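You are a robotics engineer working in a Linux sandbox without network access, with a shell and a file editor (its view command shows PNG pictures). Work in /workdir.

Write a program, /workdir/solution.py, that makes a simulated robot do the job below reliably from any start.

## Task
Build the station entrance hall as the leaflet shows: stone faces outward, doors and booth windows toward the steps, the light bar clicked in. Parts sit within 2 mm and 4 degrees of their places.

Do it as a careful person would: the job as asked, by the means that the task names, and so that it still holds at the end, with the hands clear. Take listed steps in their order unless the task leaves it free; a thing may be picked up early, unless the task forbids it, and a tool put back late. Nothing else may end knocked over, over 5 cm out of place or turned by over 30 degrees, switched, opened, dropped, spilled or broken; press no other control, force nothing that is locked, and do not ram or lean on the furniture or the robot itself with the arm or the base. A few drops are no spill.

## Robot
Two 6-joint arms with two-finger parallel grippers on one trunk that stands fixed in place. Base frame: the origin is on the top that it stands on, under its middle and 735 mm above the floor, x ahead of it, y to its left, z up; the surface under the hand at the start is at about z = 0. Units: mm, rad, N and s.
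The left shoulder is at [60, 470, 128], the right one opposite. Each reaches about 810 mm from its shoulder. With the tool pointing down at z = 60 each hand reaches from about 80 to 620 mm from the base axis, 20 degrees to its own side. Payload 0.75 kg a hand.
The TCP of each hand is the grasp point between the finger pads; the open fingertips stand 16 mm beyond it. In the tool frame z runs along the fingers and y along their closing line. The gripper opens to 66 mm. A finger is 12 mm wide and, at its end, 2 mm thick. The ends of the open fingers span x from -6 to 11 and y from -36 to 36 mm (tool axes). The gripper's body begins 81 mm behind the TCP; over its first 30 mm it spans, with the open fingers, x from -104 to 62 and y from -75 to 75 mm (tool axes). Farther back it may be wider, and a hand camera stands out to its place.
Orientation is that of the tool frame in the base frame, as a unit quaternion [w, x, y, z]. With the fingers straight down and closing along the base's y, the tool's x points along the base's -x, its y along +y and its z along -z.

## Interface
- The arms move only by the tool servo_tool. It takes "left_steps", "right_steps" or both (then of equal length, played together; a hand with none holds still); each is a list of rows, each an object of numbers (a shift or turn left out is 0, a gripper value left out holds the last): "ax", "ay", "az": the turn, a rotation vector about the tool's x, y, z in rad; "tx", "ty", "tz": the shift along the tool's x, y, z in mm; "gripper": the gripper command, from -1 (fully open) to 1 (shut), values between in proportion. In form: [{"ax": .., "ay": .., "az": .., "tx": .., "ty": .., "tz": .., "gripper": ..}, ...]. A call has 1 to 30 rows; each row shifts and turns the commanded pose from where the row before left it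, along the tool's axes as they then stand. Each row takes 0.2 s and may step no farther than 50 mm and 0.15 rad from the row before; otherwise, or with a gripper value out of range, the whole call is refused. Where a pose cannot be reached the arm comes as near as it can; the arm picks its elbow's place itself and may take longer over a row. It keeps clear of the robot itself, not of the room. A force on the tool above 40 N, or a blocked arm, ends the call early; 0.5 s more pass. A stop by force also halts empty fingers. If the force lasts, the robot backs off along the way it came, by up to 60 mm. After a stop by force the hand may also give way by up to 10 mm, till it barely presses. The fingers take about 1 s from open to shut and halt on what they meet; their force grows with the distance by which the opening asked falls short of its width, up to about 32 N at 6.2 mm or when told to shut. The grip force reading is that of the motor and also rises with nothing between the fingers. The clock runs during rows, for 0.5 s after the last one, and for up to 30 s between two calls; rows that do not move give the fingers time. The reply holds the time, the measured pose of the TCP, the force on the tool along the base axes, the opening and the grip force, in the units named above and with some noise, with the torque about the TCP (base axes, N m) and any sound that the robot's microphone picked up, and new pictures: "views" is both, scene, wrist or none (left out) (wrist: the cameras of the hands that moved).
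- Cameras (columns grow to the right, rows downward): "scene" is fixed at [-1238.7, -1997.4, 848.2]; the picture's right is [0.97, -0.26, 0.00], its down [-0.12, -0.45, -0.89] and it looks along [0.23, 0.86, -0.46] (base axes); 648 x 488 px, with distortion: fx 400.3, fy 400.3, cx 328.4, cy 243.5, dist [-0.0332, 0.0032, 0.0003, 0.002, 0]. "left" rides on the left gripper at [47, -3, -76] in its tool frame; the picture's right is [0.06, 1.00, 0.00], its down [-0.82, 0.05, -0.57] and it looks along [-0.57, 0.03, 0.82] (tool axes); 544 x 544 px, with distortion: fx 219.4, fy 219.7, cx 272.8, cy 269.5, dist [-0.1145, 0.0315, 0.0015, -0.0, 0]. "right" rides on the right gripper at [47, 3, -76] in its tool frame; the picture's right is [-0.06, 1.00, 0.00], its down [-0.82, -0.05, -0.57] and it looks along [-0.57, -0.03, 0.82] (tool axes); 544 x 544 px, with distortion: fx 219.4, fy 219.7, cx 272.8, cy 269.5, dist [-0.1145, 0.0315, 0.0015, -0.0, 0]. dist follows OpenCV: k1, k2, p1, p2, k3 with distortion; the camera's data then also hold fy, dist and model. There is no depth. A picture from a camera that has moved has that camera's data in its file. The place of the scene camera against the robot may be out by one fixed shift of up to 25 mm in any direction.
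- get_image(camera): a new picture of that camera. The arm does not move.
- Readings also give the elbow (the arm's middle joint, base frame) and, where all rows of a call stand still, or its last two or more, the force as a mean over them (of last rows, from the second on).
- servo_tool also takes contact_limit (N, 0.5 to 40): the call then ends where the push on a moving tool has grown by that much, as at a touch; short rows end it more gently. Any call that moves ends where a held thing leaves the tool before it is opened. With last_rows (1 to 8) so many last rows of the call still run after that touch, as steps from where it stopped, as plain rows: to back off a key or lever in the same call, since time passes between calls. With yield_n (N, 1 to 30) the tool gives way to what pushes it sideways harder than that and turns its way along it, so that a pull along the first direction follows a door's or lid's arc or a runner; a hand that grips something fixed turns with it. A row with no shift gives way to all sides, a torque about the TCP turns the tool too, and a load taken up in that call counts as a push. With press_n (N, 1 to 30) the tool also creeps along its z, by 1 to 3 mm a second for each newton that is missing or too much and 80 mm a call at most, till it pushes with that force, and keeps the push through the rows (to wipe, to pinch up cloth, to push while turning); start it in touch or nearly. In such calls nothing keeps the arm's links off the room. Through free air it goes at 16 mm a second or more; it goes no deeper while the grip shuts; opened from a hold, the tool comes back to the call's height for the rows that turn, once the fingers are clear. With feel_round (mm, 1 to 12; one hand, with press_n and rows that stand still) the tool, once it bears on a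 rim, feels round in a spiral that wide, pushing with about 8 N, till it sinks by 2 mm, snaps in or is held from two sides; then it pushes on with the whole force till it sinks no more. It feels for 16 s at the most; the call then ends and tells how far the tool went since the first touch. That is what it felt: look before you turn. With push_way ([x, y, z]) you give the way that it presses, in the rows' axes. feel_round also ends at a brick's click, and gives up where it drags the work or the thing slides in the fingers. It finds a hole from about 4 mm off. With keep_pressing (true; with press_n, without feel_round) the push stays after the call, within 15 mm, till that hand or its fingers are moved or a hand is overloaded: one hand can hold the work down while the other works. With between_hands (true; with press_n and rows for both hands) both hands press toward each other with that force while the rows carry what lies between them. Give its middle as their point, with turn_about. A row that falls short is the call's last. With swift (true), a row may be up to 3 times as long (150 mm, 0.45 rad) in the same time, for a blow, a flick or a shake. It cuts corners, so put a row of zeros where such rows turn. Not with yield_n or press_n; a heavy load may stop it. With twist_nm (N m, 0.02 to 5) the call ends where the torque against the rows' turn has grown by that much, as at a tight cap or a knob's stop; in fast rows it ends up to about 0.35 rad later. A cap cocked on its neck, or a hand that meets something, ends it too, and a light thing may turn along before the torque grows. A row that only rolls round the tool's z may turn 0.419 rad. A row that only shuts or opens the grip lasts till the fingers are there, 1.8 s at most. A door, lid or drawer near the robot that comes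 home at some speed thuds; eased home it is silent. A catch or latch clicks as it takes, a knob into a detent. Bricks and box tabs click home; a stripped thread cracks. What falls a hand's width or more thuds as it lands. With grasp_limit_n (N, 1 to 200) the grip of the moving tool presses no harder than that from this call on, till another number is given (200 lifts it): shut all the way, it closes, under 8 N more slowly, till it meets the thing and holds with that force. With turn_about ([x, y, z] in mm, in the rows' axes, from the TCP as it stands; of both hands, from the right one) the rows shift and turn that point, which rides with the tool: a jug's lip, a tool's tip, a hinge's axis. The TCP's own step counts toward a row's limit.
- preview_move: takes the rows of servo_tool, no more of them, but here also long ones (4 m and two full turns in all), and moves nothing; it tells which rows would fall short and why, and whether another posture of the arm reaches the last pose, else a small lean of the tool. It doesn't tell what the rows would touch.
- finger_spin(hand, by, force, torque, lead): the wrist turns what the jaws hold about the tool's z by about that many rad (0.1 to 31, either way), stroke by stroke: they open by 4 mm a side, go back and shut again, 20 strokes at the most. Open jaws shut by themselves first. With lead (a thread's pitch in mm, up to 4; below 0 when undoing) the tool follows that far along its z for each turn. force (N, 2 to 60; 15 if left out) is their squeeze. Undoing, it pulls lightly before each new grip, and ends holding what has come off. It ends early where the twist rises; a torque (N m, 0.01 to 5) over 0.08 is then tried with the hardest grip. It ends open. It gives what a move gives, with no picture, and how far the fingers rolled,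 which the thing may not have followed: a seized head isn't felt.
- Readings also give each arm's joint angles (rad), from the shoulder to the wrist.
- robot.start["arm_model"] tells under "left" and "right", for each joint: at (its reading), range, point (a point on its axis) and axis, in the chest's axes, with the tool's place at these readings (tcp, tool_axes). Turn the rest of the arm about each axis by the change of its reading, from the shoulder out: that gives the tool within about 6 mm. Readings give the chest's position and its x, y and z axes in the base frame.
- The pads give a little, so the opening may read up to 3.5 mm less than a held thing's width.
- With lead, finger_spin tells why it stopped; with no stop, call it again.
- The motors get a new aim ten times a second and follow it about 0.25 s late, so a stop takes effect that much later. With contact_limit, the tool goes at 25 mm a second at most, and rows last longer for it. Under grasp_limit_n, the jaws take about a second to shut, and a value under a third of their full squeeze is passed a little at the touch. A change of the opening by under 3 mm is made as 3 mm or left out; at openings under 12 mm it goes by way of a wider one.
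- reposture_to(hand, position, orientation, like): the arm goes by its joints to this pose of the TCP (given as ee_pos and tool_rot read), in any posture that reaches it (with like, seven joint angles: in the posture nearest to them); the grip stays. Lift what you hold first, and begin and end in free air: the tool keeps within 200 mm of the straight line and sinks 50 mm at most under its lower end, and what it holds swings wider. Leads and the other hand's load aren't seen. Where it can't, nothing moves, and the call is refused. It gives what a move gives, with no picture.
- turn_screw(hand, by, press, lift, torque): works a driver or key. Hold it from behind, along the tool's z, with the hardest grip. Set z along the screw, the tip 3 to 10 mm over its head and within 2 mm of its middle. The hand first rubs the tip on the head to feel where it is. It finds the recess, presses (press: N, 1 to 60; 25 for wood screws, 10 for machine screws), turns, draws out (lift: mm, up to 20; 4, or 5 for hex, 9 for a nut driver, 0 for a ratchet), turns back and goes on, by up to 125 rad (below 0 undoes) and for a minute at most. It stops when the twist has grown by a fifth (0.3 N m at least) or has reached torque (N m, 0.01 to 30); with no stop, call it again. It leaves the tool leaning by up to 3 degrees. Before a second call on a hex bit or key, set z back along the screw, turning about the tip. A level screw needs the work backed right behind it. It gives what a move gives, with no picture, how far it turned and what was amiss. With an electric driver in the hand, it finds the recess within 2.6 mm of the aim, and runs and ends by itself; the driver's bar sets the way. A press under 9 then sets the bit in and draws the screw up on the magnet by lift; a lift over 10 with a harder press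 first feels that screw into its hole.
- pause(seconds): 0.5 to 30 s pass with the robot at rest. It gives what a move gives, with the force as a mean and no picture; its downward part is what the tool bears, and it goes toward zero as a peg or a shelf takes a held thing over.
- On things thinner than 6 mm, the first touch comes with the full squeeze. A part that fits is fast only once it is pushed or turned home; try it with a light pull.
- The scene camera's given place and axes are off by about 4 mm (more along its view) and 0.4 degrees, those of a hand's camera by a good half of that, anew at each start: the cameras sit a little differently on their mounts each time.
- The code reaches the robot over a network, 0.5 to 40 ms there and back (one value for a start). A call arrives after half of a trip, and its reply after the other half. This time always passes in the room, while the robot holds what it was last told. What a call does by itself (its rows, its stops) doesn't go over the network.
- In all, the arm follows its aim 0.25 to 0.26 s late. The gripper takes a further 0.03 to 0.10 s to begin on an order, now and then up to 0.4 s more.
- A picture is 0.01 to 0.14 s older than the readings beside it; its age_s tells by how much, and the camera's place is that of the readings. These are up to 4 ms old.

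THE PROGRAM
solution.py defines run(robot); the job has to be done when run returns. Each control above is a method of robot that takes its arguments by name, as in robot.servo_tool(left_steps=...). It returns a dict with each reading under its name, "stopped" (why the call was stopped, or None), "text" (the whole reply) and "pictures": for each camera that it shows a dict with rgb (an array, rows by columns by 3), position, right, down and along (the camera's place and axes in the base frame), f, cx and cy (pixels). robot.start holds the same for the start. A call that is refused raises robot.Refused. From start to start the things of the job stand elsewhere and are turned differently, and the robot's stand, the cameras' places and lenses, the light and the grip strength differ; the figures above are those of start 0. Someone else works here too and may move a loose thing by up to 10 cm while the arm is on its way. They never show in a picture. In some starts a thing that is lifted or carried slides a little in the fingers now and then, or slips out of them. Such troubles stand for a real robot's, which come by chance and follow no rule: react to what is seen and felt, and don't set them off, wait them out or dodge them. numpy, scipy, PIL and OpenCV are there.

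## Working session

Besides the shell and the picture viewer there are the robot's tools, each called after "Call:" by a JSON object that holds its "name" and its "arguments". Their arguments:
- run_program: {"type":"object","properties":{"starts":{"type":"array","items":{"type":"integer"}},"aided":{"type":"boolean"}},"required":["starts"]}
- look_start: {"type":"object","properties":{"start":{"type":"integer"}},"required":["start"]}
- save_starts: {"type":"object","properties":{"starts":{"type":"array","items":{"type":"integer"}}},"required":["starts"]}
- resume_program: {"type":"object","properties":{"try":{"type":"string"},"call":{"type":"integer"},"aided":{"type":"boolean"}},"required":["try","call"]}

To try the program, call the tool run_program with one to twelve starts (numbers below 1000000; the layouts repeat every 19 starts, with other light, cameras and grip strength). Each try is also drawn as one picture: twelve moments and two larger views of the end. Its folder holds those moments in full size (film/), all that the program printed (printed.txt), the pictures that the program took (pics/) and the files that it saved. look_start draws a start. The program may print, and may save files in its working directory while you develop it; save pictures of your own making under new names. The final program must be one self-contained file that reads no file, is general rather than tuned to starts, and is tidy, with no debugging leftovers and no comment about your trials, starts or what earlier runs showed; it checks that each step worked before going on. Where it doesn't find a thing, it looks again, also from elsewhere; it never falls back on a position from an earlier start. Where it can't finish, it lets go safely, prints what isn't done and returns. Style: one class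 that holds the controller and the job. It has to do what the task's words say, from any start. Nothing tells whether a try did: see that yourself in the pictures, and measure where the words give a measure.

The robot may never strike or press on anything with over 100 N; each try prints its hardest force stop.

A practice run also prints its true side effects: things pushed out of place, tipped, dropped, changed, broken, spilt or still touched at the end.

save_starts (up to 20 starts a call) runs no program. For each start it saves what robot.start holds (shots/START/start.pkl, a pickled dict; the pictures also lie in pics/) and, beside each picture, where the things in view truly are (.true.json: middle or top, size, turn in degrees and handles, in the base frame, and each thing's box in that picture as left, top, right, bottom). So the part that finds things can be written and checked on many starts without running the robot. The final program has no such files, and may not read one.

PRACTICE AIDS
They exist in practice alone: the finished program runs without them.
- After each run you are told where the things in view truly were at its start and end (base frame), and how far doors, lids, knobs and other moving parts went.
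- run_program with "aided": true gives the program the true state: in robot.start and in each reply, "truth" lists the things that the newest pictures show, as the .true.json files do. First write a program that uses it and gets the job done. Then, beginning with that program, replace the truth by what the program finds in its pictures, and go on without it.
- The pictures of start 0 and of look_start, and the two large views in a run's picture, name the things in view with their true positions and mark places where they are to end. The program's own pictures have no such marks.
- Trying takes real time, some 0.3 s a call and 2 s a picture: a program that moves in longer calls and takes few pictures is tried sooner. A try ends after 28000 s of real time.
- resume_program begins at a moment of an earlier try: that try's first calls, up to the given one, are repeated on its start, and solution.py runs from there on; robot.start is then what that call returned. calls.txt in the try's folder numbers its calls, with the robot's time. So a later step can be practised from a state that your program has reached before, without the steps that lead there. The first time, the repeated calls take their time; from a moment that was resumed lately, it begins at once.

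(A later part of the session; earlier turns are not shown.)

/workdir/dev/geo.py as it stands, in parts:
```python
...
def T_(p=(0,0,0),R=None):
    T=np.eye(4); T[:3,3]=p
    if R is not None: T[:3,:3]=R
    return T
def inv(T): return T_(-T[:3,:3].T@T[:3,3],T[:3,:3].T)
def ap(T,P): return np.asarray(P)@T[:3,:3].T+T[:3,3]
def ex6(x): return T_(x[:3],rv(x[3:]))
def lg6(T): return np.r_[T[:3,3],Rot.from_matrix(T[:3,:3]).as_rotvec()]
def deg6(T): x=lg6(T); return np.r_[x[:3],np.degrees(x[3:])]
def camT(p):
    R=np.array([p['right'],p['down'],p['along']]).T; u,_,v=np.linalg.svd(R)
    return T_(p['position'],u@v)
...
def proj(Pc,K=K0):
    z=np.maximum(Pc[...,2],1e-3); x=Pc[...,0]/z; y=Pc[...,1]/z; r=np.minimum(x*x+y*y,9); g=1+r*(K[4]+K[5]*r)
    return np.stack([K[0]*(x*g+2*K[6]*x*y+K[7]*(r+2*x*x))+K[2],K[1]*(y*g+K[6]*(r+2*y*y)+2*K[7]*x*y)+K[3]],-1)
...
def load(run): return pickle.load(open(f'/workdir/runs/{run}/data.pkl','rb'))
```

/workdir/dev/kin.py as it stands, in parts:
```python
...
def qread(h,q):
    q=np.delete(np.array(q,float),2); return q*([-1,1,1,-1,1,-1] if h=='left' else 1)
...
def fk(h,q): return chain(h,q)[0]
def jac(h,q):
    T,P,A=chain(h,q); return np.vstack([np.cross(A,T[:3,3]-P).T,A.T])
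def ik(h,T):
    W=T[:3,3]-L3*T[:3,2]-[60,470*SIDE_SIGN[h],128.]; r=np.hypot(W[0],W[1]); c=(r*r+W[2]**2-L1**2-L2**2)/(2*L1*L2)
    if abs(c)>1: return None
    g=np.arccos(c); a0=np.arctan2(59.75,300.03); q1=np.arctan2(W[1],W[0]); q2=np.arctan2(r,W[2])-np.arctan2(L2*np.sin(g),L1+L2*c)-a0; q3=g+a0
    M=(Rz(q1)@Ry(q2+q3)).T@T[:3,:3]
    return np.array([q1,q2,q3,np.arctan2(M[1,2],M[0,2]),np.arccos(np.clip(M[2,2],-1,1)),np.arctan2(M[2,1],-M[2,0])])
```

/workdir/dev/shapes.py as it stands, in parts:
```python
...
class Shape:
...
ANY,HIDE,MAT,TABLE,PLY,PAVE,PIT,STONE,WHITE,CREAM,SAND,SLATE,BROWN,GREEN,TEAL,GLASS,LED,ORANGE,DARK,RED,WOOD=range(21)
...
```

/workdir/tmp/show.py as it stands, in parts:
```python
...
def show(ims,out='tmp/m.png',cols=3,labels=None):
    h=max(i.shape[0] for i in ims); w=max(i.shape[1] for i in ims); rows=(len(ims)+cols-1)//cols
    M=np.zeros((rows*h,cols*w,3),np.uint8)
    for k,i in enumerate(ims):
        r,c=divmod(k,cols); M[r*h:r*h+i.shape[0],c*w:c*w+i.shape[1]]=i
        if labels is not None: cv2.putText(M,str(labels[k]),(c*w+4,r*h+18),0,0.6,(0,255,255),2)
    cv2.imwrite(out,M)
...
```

View /workdir/start0/pics/000_right.png

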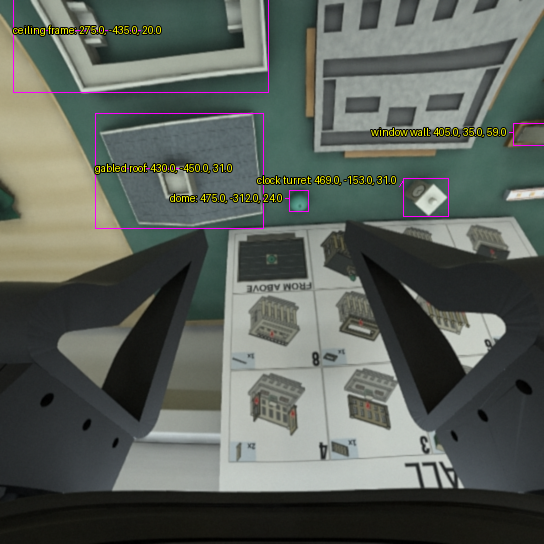

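View /workdir/start0/pics/000_left.png

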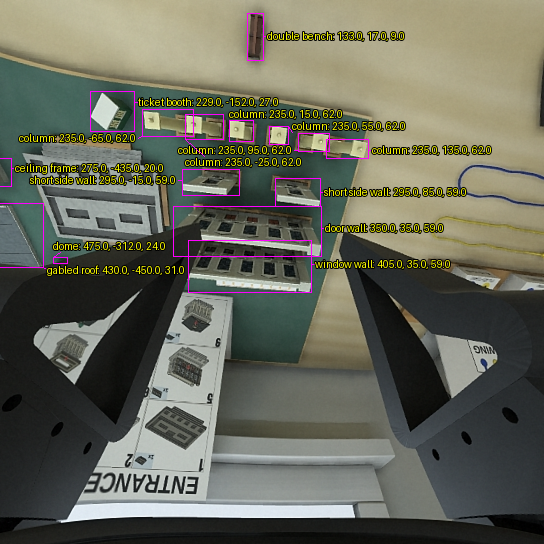

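```bash
cd /workdir; cat tmp/show.py tmp/mont.py tmp/loc6.py tmp/cal.py solution.py; ls shots/0; cat shots/0/*right*.true.json | head -c 2500
```

```text
import sys,pickle,cv2,numpy as np
def show(ims,out='tmp/m.png',cols=3,labels=None):
    h=max(i.shape[0] for i in ims); w=max(i.shape[1] for i in ims); rows=(len(ims)+cols-1)//cols
    M=np.zeros((rows*h,cols*w,3),np.uint8)
    for k,i in enumerate(ims):
        r,c=divmod(k,cols); M[r*h:r*h+i.shape[0],c*w:c*w+i.shape[1]]=i
        if labels is not None: cv2.putText(M,str(labels[k]),(c*w+4,r*h+18),0,0.6,(0,255,255),2)
    cv2.imwrite(out,M)
def crop(rgb,box,s):
    x0,y0,x1,y1=box
    return cv2.resize(np.ascontiguousarray(rgb[y0:y1,x0:x1][::-1,::-1,::-1]),None,fx=s,fy=s,interpolation=cv2.INTER_CUBIC)
if __name__=='__main__':
    d=pickle.load(open(sys.argv[1]+'/data.pkl','rb')); idx=eval(sys.argv[2]); box=eval(sys.argv[3]); s=float(sys.argv[4]); cols=int(sys.argv[5])
    show([crop(d['pics'][i]['rgb'],box,s) for i in idx],cols=cols,labels=list(idx))
import sys, cv2, numpy as np
def montage(files, out, cols=3, scale=1.0, rot=False):
    ims=[cv2.imread(f) for f in files]
    if rot: ims=[cv2.rotate(i,cv2.ROTATE_180) for i in ims]
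    h=max(i.shape[0] for i in ims); w=max(i.shape[1] for i in ims)
    rows=(len(ims)+cols-1)//cols
    M=np.zeros((rows*h,cols*w,3),np.uint8)
    for k,i in enumerate(ims):
        r,c=divmod(k,cols); M[r*h:r*h+i.shape[0],c*w:c*w+i.shape[1]]=i
        cv2.putText(M,'/'.join(files[k].split('/')[-3:])[-34:],(c*w+4,r*h+h-8),0,0.55,(0,255,255),1)
    if scale!=1: M=cv2.resize(M,None,fx=scale,fy=scale,interpolation=cv2.INTER_AREA if scale<1 else cv2.INTER_CUBIC)
    cv2.imwrite(out,M)
if __name__=='__main__':
    montage(sys.argv[4:],sys.argv[1],int(sys.argv[2]),float(sys.argv[3]))
import sys; sys.path[:0]=['dev','tmp']
from parts import *
from kin import *
def locate(img,Tc,bodies,i,stages,coarse=0):
    sh,T=bodies[i]
    def S(Tc):
        k,uv,nn,dc=samples(bodies,i,Tc); ok=(sh.pts[k,2]>-.1)&((uv[:,1]<215+np.clip(abs(uv[:,0]-277)-80,0,200)*.3)|((abs(uv[:,0]-277)<60+(uv[:,1]-225)*.3))); return k[ok],uv[ok],nn[ok],dc[ok]
    if coarse:
        k,uv,nn,dc=S(Tc); off,st=peaks(img,uv,nn,dc,coarse,8); best=[]
        f=lambda A:((proj(ap(inv(A)@T,sh.pts[k]))-uv)*nn).sum(1)
        for a in np.arange(-.14,.141,.015):
            for b in np.arange(-.14,.141,.015):
              for c in(-.05,0,.05):
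                A=Tc@ex6([0,0,0,a,b,c]); best.append((match(off,st,f(A),2.5)[1].sum(),a,b,c))
        Tc=Tc@ex6([0,0,0,*max(best)[1:]])
    for reach,sigs in stages:
        k,uv,nn,dc=S(Tc); off,st=peaks(img,uv,nn,dc,reach)
        for sig in sigs:
            f=lambda A:((proj(ap(inv(A)@T,sh.pts[k]))-uv)*nn).sum(1); p0=f(Tc); e,w=match(off,st,p0,sig)
            J=np.array([(f(Tc@ex6(x))-p0)/1e-5 for x in np.eye(6)*1e-5]).T
            x=np.linalg.solve(J.T@(J*w[:,None])+np.diag([.01]*3+[10]*3),J.T@(w*e)); Tc=Tc@ex6(x)
    return Tc,np.sqrt((w*e*e).sum()/w.sum()),w.sum()/len(w)
if __name__=='__main__':
  for run in sys.argv[1:]:
    d=load(run); bodies=[(PLATE,pose(352,-200,21)),(GROUND,np.eye(4))]; out=[]; E=np.eye(4)
    for j,p in enumerate(d['pics']):
        img=p['rgb'].astype(np.float32); T0=camT(p)
        Tc,rms,fr=locate(img,T0@E,bodies,0,[(12,[6,5,4,3]),(5,[3,2,1.5]),(3,[1,.8,.7])],36 if j==0 or p['tag']=='big' else 0)
        if fr>.7: E=inv(T0)@Tc
        out.append((Tc,rms,fr))
    print(np.round([o[1] for o in out],2)[::6],np.round([o[2] for o in out],2)[::6], min(o[2] for o in out))
    pickle.dump(out,open(f'tmp/loc_{run}.pkl','wb'))
import sys; sys.path[:0]=['dev','tmp']
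from kin import *
from scipy.optimize import least_squares
def grav(h,q):
    T,P,A=chain(h,q); pts=[(P[1]+P[2])/2,P[2]*.5+P[3]*.5,P[3]+T[:3,2]*100]; ms=[.8,.9,.9]; fr=[1,2,5]
    return np.array([sum(m*A[j]@np.cross(p-P[j],[0,0,-9.81e-3]) for p,m,f in zip(pts,ms,fr) if f>=j) for j in range(6)])
def get(run):
    d=load(run)
    if run.startswith('006'): Tc=[l[0] for l in pickle.load(open(f'tmp/loc_{run}.pkl','rb'))]; P=d['pics']
    elif run.startswith('005'):
        Tc=pickle.load(open('tmp/fitall.pkl','rb'))[0]; k=[i for i in range(42) if i not in(12,13,18,28,35,41)]; Tc=Tc[k]; P=[d['pics'][i] for i in k]
    X=ex6(np.mean([lg6(inv(T_(*p['tcp']))@camT(p)) for p in P],0))
    print('X',deg6(X),np.std([deg6(inv(T_(*p['tcp']))@camT(p)) for p in P],0))
    Q=[ik('right',camT(p)@inv(X)) for p in P]
    return Q,Tc,X,np.array([grav('right',q) for q in Q])
def model(x,q,g,X): return ex6(x[6:12])@fk('right',q+x[:6]+x[18:24]*g)@ex6(x[12:18])@X
for run in('005_start0','006_start10','006_start18'):
    Q,Tc,X,G=get(run)
    for name,sg in (('joint',[.05]*6+[1e-6]*18),('joint+eye',[.05]*6+[1e-6]*6+[3]*3+[.01]*3+[1e-6]*6),('joint+eye+sag',[.05]*6+[1e-6]*6+[3]*3+[.01]*3+[.01]*6),('all',[.05]*6+[5]*3+[.02]*3+[5]*3+[.03]*3+[.01]*6)):
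        sg=np.array(sg)
        R=lambda x:np.array([deg6(inv(model(x,q,g,X))@T) for q,g,T in zip(Q,G,Tc)])
        x=least_squares(lambda u:np.r_[(R(u*sg)/([.2]*3+[.06]*3)).ravel(),u],np.zeros(24),loss='soft_l1').x*sg
        print(run,name,'res',R(x).std(0)); 
        if name!='joint':print('     dq',np.degrees(x[:6]),'base',x[6:9],np.degrees(x[9:12]),'eye',x[12:15],np.degrees(x[15:18]),'sag',np.degrees(x[18:]))
import sys; sys.path.insert(0,'/workdir/dev')
from ex import *
import kin
def run(robot):
    c=C(robot)
    def go(h,p,R):
        q=kin.ik(h,kin.T_(p,R)); print(h,q)
        if q is not None and q[2]>.35 and abs(q[5])<2.9 and q[4]<2.1: c.go(h,p,R,quiet=True); return True
    try:
        go('right',[300,-170,230],tool(0,0))
        go('left',[300,120,230],tool(0,0))
        go('left',[300,60,260],tool(-90,55))
        for yaw in (0,45,90,135,170):
            go('right',[300,-130,220],tool(yaw,0)); c.snap('left','hand'); c.pics[-1]['other']=c.pose('right')
        c.grip('right',1)
        for yaw in (90,0):
            go('right',[300,-90,240],tool(yaw,0)); c.snap('left','hand'); c.pics[-1]['other']=c.pose('right')
        go('left',[300,120,260],tool(-45,0)); go('right',[300,-250,230],tool(0,0))
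        for h,p in(('right',[480,-250,180]),('left',[300,330,80])):
            go(h,p,tool(0,-10))
            for g in (-1,-0.5,0,0.5,1):
                c.grip(h,g); c.snap(h,'finger')
    finally: c.save()
pics
start.pklcat: 'shots/0/*right*.true.json': No such file or directory
```

```bash
cd /workdir; cat > tmp/kp.py <<'E'
import sys; sys.path[:0]=['dev','tmp']
from kin import *
for run in('006_start10','006_start18','005_start0'):
    d=load(run); A=[];B=[]
    for l in d['log'][:110]:
        if l['h']!='right' or l['rep']['stopped']: continue
        r=l['rep']; q=qread('right',r['right_joint angles']); qc=ik('right',T_(*l['cmd']))
        if qc is None or np.abs(q-qc).max()>.05: continue
        J=jac('right',q); J[:3]/=1000
        A.append(J.T@np.r_[r['right_contact_force'],r['right_ft_torque']]); B.append(np.degrees(q-qc))
    A=np.array(A);B=np.array(B)
    print(run,len(A))
    for j in range(6):
        p=np.polyfit(A[:,j],B[:,j],1); print(j,'deg/Nm',p.round(3),'res',(B[:,j]-np.polyval(p,A[:,j])).std().round(3),'std',B[:,j].std().round(3),'tau std',A[:,j].std().round(2))
E
python tmp/kp.py; python - <<'E'
import pickle
d=pickle.load(open('/workdir/shots/0/start.pkl','rb'))
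print(d['text'][:1500] if 'text' in d else None); print(d.keys())
E
cat shots/0/pics/*right*.true.json | head -c 1500
```

```text
006_start10 109
0 deg/Nm [0.19 0.01] res 0.243 std 0.247 tau std 0.23
1 deg/Nm [-0.01  0.44] res 0.536 std 0.536 tau std 0.38
2 deg/Nm [ 0.35 -0.32] res 0.278 std 0.452 tau std 1.01
3 deg/Nm [0.06 0.21] res 0.191 std 0.192 tau std 0.11
4 deg/Nm [-0.07  0.09] res 0.237 std 0.241 tau std 0.61
5 deg/Nm [ 5.84 -0.04] res 0.215 std 0.321 tau std 0.04
006_start18 109
0 deg/Nm [0.29 0.07] res 0.281 std 0.29 tau std 0.24
1 deg/Nm [0.34 0.33] res 0.609 std 0.622 tau std 0.37
2 deg/Nm [ 0.4  -0.22] res 0.274 std 0.467 tau std 0.95
3 deg/Nm [ 0.13 -0.27] res 0.185 std 0.186 tau std 0.11
4 deg/Nm [-0.13  0.01] res 0.226 std 0.239 tau std 0.59
5 deg/Nm [6.51 0.24] res 0.245 std 0.388 tau std 0.05
005_start0 50
0 deg/Nm [0.34 0.17] res 0.382 std 0.395 tau std 0.29
1 deg/Nm [0.93 0.24] res 0.972 std 1.027 tau std 0.36
2 deg/Nm [ 0.49 -0.22] res 0.654 std 0.819 tau std 1.0
3 deg/Nm [-0.98 -0.41] res 0.654 std 0.666 tau std 0.13
4 deg/Nm [-0.23  0.28] res 0.509 std 0.527 tau std 0.61
5 deg/Nm [7.31 0.09] res 0.621 std 0.682 tau std 0.04
clock: 0.0
left_ee_pos: [285.1, 46.2, 263.6]
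left_tool_rot: [-0.004, 0.004, 1.0, 0.01]
left_contact_force: [0.1, 0.7, 0.0]
left_ft_torque: [0.02, 0.03, -0.06]
left_grip_width: 66.1
left_gripper_force: 0.0
left_joint angles: [1.082, 0.532, 0.0, 0.672, 0.0, 1.958, 1.075]
left_elbow: [155.0, 290.0, 356.1]
right_ee_pos: [425.7, -344.2, 218.4]
right_tool_rot: [-0.008, -0.001, 1.0, -0.004]
right_contact_force: [0.0, 0.2, -0.5]
right_ft_torque: [-0.02, 0.0, 0.0]
right_grip_width: 66.1
right_gripper_force: 0.1
right_joint angles: [0.333, 0.103, 0.0, 1.475, -0.002, 1.581, 0.33]
right_elbow: [144.9, -441.1, 420.0]
chest position: [-0.1, 0.1, 128.0]
chest axes: [[1.0, 0.0, 0.0], [0.0, 1.0, 0.0], [0.0, 0.0, 1.0]]
dict_keys(['stopped', 'text', 'clock', 'left_ee_pos', 'left_tool_rot', 'left_contact_force', 'left_ft_torque', 'left_grip_width', 'left_gripper_force', 'left_joint angles', 'left_elbow', 'right_ee_pos', 'right_tool_rot', 'right_contact_force', 'right_ft_torque', 'right_grip_width', 'right_gripper_force', 'right_joint angles', 'right_elbow', 'chest position', 'chest axes', 'pictures', 'arm_model'])
{"time_s": 0.0, "things": [{"name": "window wall", "centre": [405.0, 35.0, 59.0], "size": [174.0, 14.0, 100.0], "yaw": -90.0, "tilt": 0, "foot_top_z": [9.0, 109.0], "box": [513, 123, 552, 145]}, {"name": "door wall", "centre": [350.0, 35.0, 59.0], "size": [174.0, 14.0, 100.0], "yaw": -90.0, "tilt": 0, "foot_top_z": [9.0, 109.0]}, {"name": "short side wall", "centre": [295.0, 85.0, 59.0], "size": [46.0, 12.0, 100.0], "yaw": -90.0, "tilt": 0, "foot_top_z": [9.0, 109.0]}, {"name": "double bench", "centre": [133.0, 17.0, 9.0], "size": [36.0, 14.0, 17.0], "yaw": 179.0, "tilt": 0, "foot_top_z": [0.0, 17.0]}, {"name": "short side wall", "centre": [295.0, -15.0, 59.0], "size": [46.0, 12.0, 100.0], "yaw": -90.0, "tilt": 0, "foot_top_z":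 [9.0, 109.0]}, {"name": "ticket booth", "centre": [229.0, -152.0, 27.0], "size": [32.0, 20.0, 36.0], "yaw": 142.0, "tilt": 0, "foot_top_z": [9.0, 45.0]}, {"name": "column", "centre": [235.0, 135.0, 62.0], "size": [16.0, 16.0, 106.0], "yaw": -90.0, "tilt": 0, "foot_top_z": [9.0, 115.0]}, {"name": "column", "centre": [235.0, 95.0, 62.0], "size": [16.0, 16.0, 106.0], "yaw": -90.0, "tilt": 0, "foot_top_z": [9.0, 115.0]}, {"name": "column", "centre": [235.0, 55.0, 62.0], "size": [16.0, 16.0, 106.0], "yaw": -90.0, "tilt": 0, "foot_top_z": [9.0, 115.0]}, {"name": "column", "centre": [235.0, 15.0, 62.0], "size": [16.0, 16.0, 106.0], "yaw": -90.0, "tilt": 0, "foot_top_z": [9.0, 115.0]}, {"name": "column", "centre": [235.0, -25.0, 62.0], "size": [16.0, 16.0, 106
```

```bash
cd /workdir; python - <<'E'
import sys; sys.path[:0]=['dev','tmp']
from kin import *
np.set_printoptions(precision=4)
d=load('006_start10')
r=d['log'][20]['rep']; print({k:v for k,v in r.items() if 'right' in k})
p=d['pics'][10]; print({k:v for k,v in p.items() if k not in('rgb','truth')})
for run in('006_start10','006_start18','005_start0','007_start18','004_start6'):
  d=load(run)
  for h in('left','right'):
    L=[l['rep'] for l in d['log'] if l['h']==h]
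    if not L: continue
    E=[]
    for r in L:
        q=qread(h,r[h+'_joint angles']); w=r[h+'_tool_rot']; T=T_(r[h+'_ee_pos'],Rot.from_quat([*w[1:],w[0]]).as_matrix()); F=fk(h,q)
        E.append(np.r_[T[:3,3]-F[:3,3],deg6(inv(F)@T)[3:]])
    print(run,h,len(E),np.mean(E,0).round(2),np.std(E,0).round(2))
    P=[p for p in d['pics'] if p['hand']==h]
    if len(P)>6:
        from scipy.optimize import least_squares
        F=[fk(h,qread(h,p['q'])) for p in P]; x0=lg6(inv(F[0])@camT(P[0]))
        f=lambda x:np.array([deg6(inv(T_(x[6:])@a@ex6(x[:6]))@camT(p)) for a,p in zip(F,P)])
        x=least_squares(lambda x:np.r_[(f(x)*[1,1,1,4,4,4]).ravel(),x[6:]*.01],np.r_[x0,0,0,0]).x
        print('   X',x[:3].round(2),np.degrees(x[3:6]).round(2),x[6:].round(2),f(x).std(0).round(2))
E
```

```text
{'right_ee_pos': [376.9, -226.6, 102.7], 'right_tool_rot': [-0.014, -0.394, 0.916, 0.071], 'right_contact_force': [-2.1, -1.7, -1.4], 'right_ft_torque': [0.05, -0.02, 0.03], 'right_grip_width': 65.5, 'right_gripper_force': 0.0, 'right_joint angles': [0.583, 0.204, 0.0, 1.74, 0.155, 1.203, -0.284], 'right_elbow': [160.1, -404.0, 409.9], "right joints allow a turn about the tool's z of": [3.316, -2.793]}
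{'position': array([ 348.8, -191.8,  186.5]), 'right': array([-0.8642,  0.4852, -0.133 ]), 'down': array([0.4102, 0.8327, 0.3721]), 'along': array([ 0.2913,  0.267 , -0.9186]), 'f': 219.4, 'cx': 272.8, 'cy': 269.5, 'fy': 219.7, 'dist': array([-0.1145,  0.0315,  0.0015, -0.    ,  0.    ]), 'model': 'radial', 'age_s': 0.035, 'hand': 'right', 'tag': 'small', 'q': [0.841, 0.429, 0.0, 1.412, -0.176, 1.499, -0.232], 'tcp': (array([ 372.6, -172.8,  103.2]), array([[-0.4501, -0.893 ,  0.0034],
       [-0.863 ,  0.434 , -0.2588],
       [ 0.2296, -0.1194, -0.9659]])), 'width': 65.5}
006_start10 left 1 [ 0.1   0.01 -0.01  0.09 -0.14 -0.18] [0. 0. 0. 0. 0. 0.]
006_start10 right 120 [-0.12 -0.05  0.02 -0.01 -0.04  0.06] [0.21 0.24 0.32 0.06 0.06 0.07]
   X [ 47.02   2.85 -75.62] [-26.88 -28.56  90.27] [ 0.16  0.76 -0.19] [0.17 0.24 0.25 0.05 0.04 0.05]
006_start18 left 1 [-0.23  0.22 -0.21  0.06  0.   -0.02] [0. 0. 0. 0. 0. 0.]
006_start18 right 120 [-0.07 -0.17  0.02  0.01 -0.05  0.06] [0.24 0.28 0.29 0.06 0.07 0.06]
   X [ 46.99   2.89 -75.33] [-26.87 -28.56  90.27] [-1.3  -0.3   0.02] [0.25 0.24 0.27 0.05 0.06 0.05]
005_start0 left 25 [-0.1   0.09  0.14  0.   -0.04 -0.05] [0.35 0.27 0.31 0.07 0.06 0.06]
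   X [ 46.83  -2.84 -75.83] [-28.14 -26.42  83.51] [-0.69  0.63  0.1 ] [0.22 0.3  0.29 0.06 0.07 0.08]
005_start0 right 52 [-0.05 -0.11  0.04  0.   -0.04  0.04] [0.24 0.27 0.32 0.07 0.06 0.07]
   X [ 47.03   2.9  -75.71] [-26.94 -28.51  90.18] [ 0.71  0.17 -0.24] [0.25 0.25 0.24 0.06 0.07 0.06]
007_start18 left 9 [-0.24  0.07  0.06  0.01 -0.05 -0.01] [0.22 0.23 0.12 0.04 0.05 0.05]
   X [ 39.7    7.87 -93.85] [-28.09 -26.45  83.62] [-10.08 -11.67 -16.22] [0.22 0.14 0.16 0.04 0.03 0.06]
007_start18 right 16 [ 0.05 -0.21 -0.12  0.01 -0.05  0.08] [0.25 0.23 0.37 0.07 0.05 0.05]
004_start6 left 1 [ 0.05  0.09  0.08  0.   -0.02  0.  ] [0. 0. 0. 0. 0. 0.]
004_start6 right 31 [-0.17 -0.11  0.2  -0.01 -0.05  0.03] [0.26 0.27 0.28 0.06 0.08 0.05]
   X [ 46.93   2.76 -75.11] [-26.89 -28.53  90.2 ] [-1.02 -1.13  0.4 ] [0.26 0.23 0.23 0.05 0.05 0.05]
```

```bash
cd /workdir; cat > tmp/fing.py <<'E'
import sys; sys.path[:0]=['dev','tmp']
from parts import *
from kin import *
from show import show
d=load('007_start18')
def finger(w,s):
    V=[(x,s*(w/2+y),z) for z,x0,x1,y0,y1 in((16,-3,7,0,2),(-10,-12,16,0,11),(-34,-21,24,3,22),(-54,-28,30,5,26)) for x in(x0,x1) for y in(y0,y1)]
    return np.array(V,float),DARK
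ims=[]
for p in d['pics']:
    if p['tag']!='finger': continue
    X=inv(T_(*p['tcp']))@camT(p); sh=Shape([finger(p['width'],s) for s in(-1,1)])
    im=cv2.resize(np.ascontiguousarray((255*(p['rgb'][...,::-1]/255)**.6).astype(np.uint8)),None,fx=2,fy=2,interpolation=cv2.INTER_CUBIC)
    for u in proj(ap(inv(X),sh.pts)): cv2.circle(im,tuple(int(v) for v in (u+.5)*2-.5),1,(0,0,255),-1)
    ims.append(im[380:1088,:]); print(p['hand'],p['width'])
show([ims[i] for i in(0,2,4,9)],cols=2)
E
python tmp/fing.py
```

```text
right 66.0
right 50.0
right 33.0
right 17.0
right 0.0
left 66.0
left 50.0
left 33.0
left 17.0
left 0.0
```

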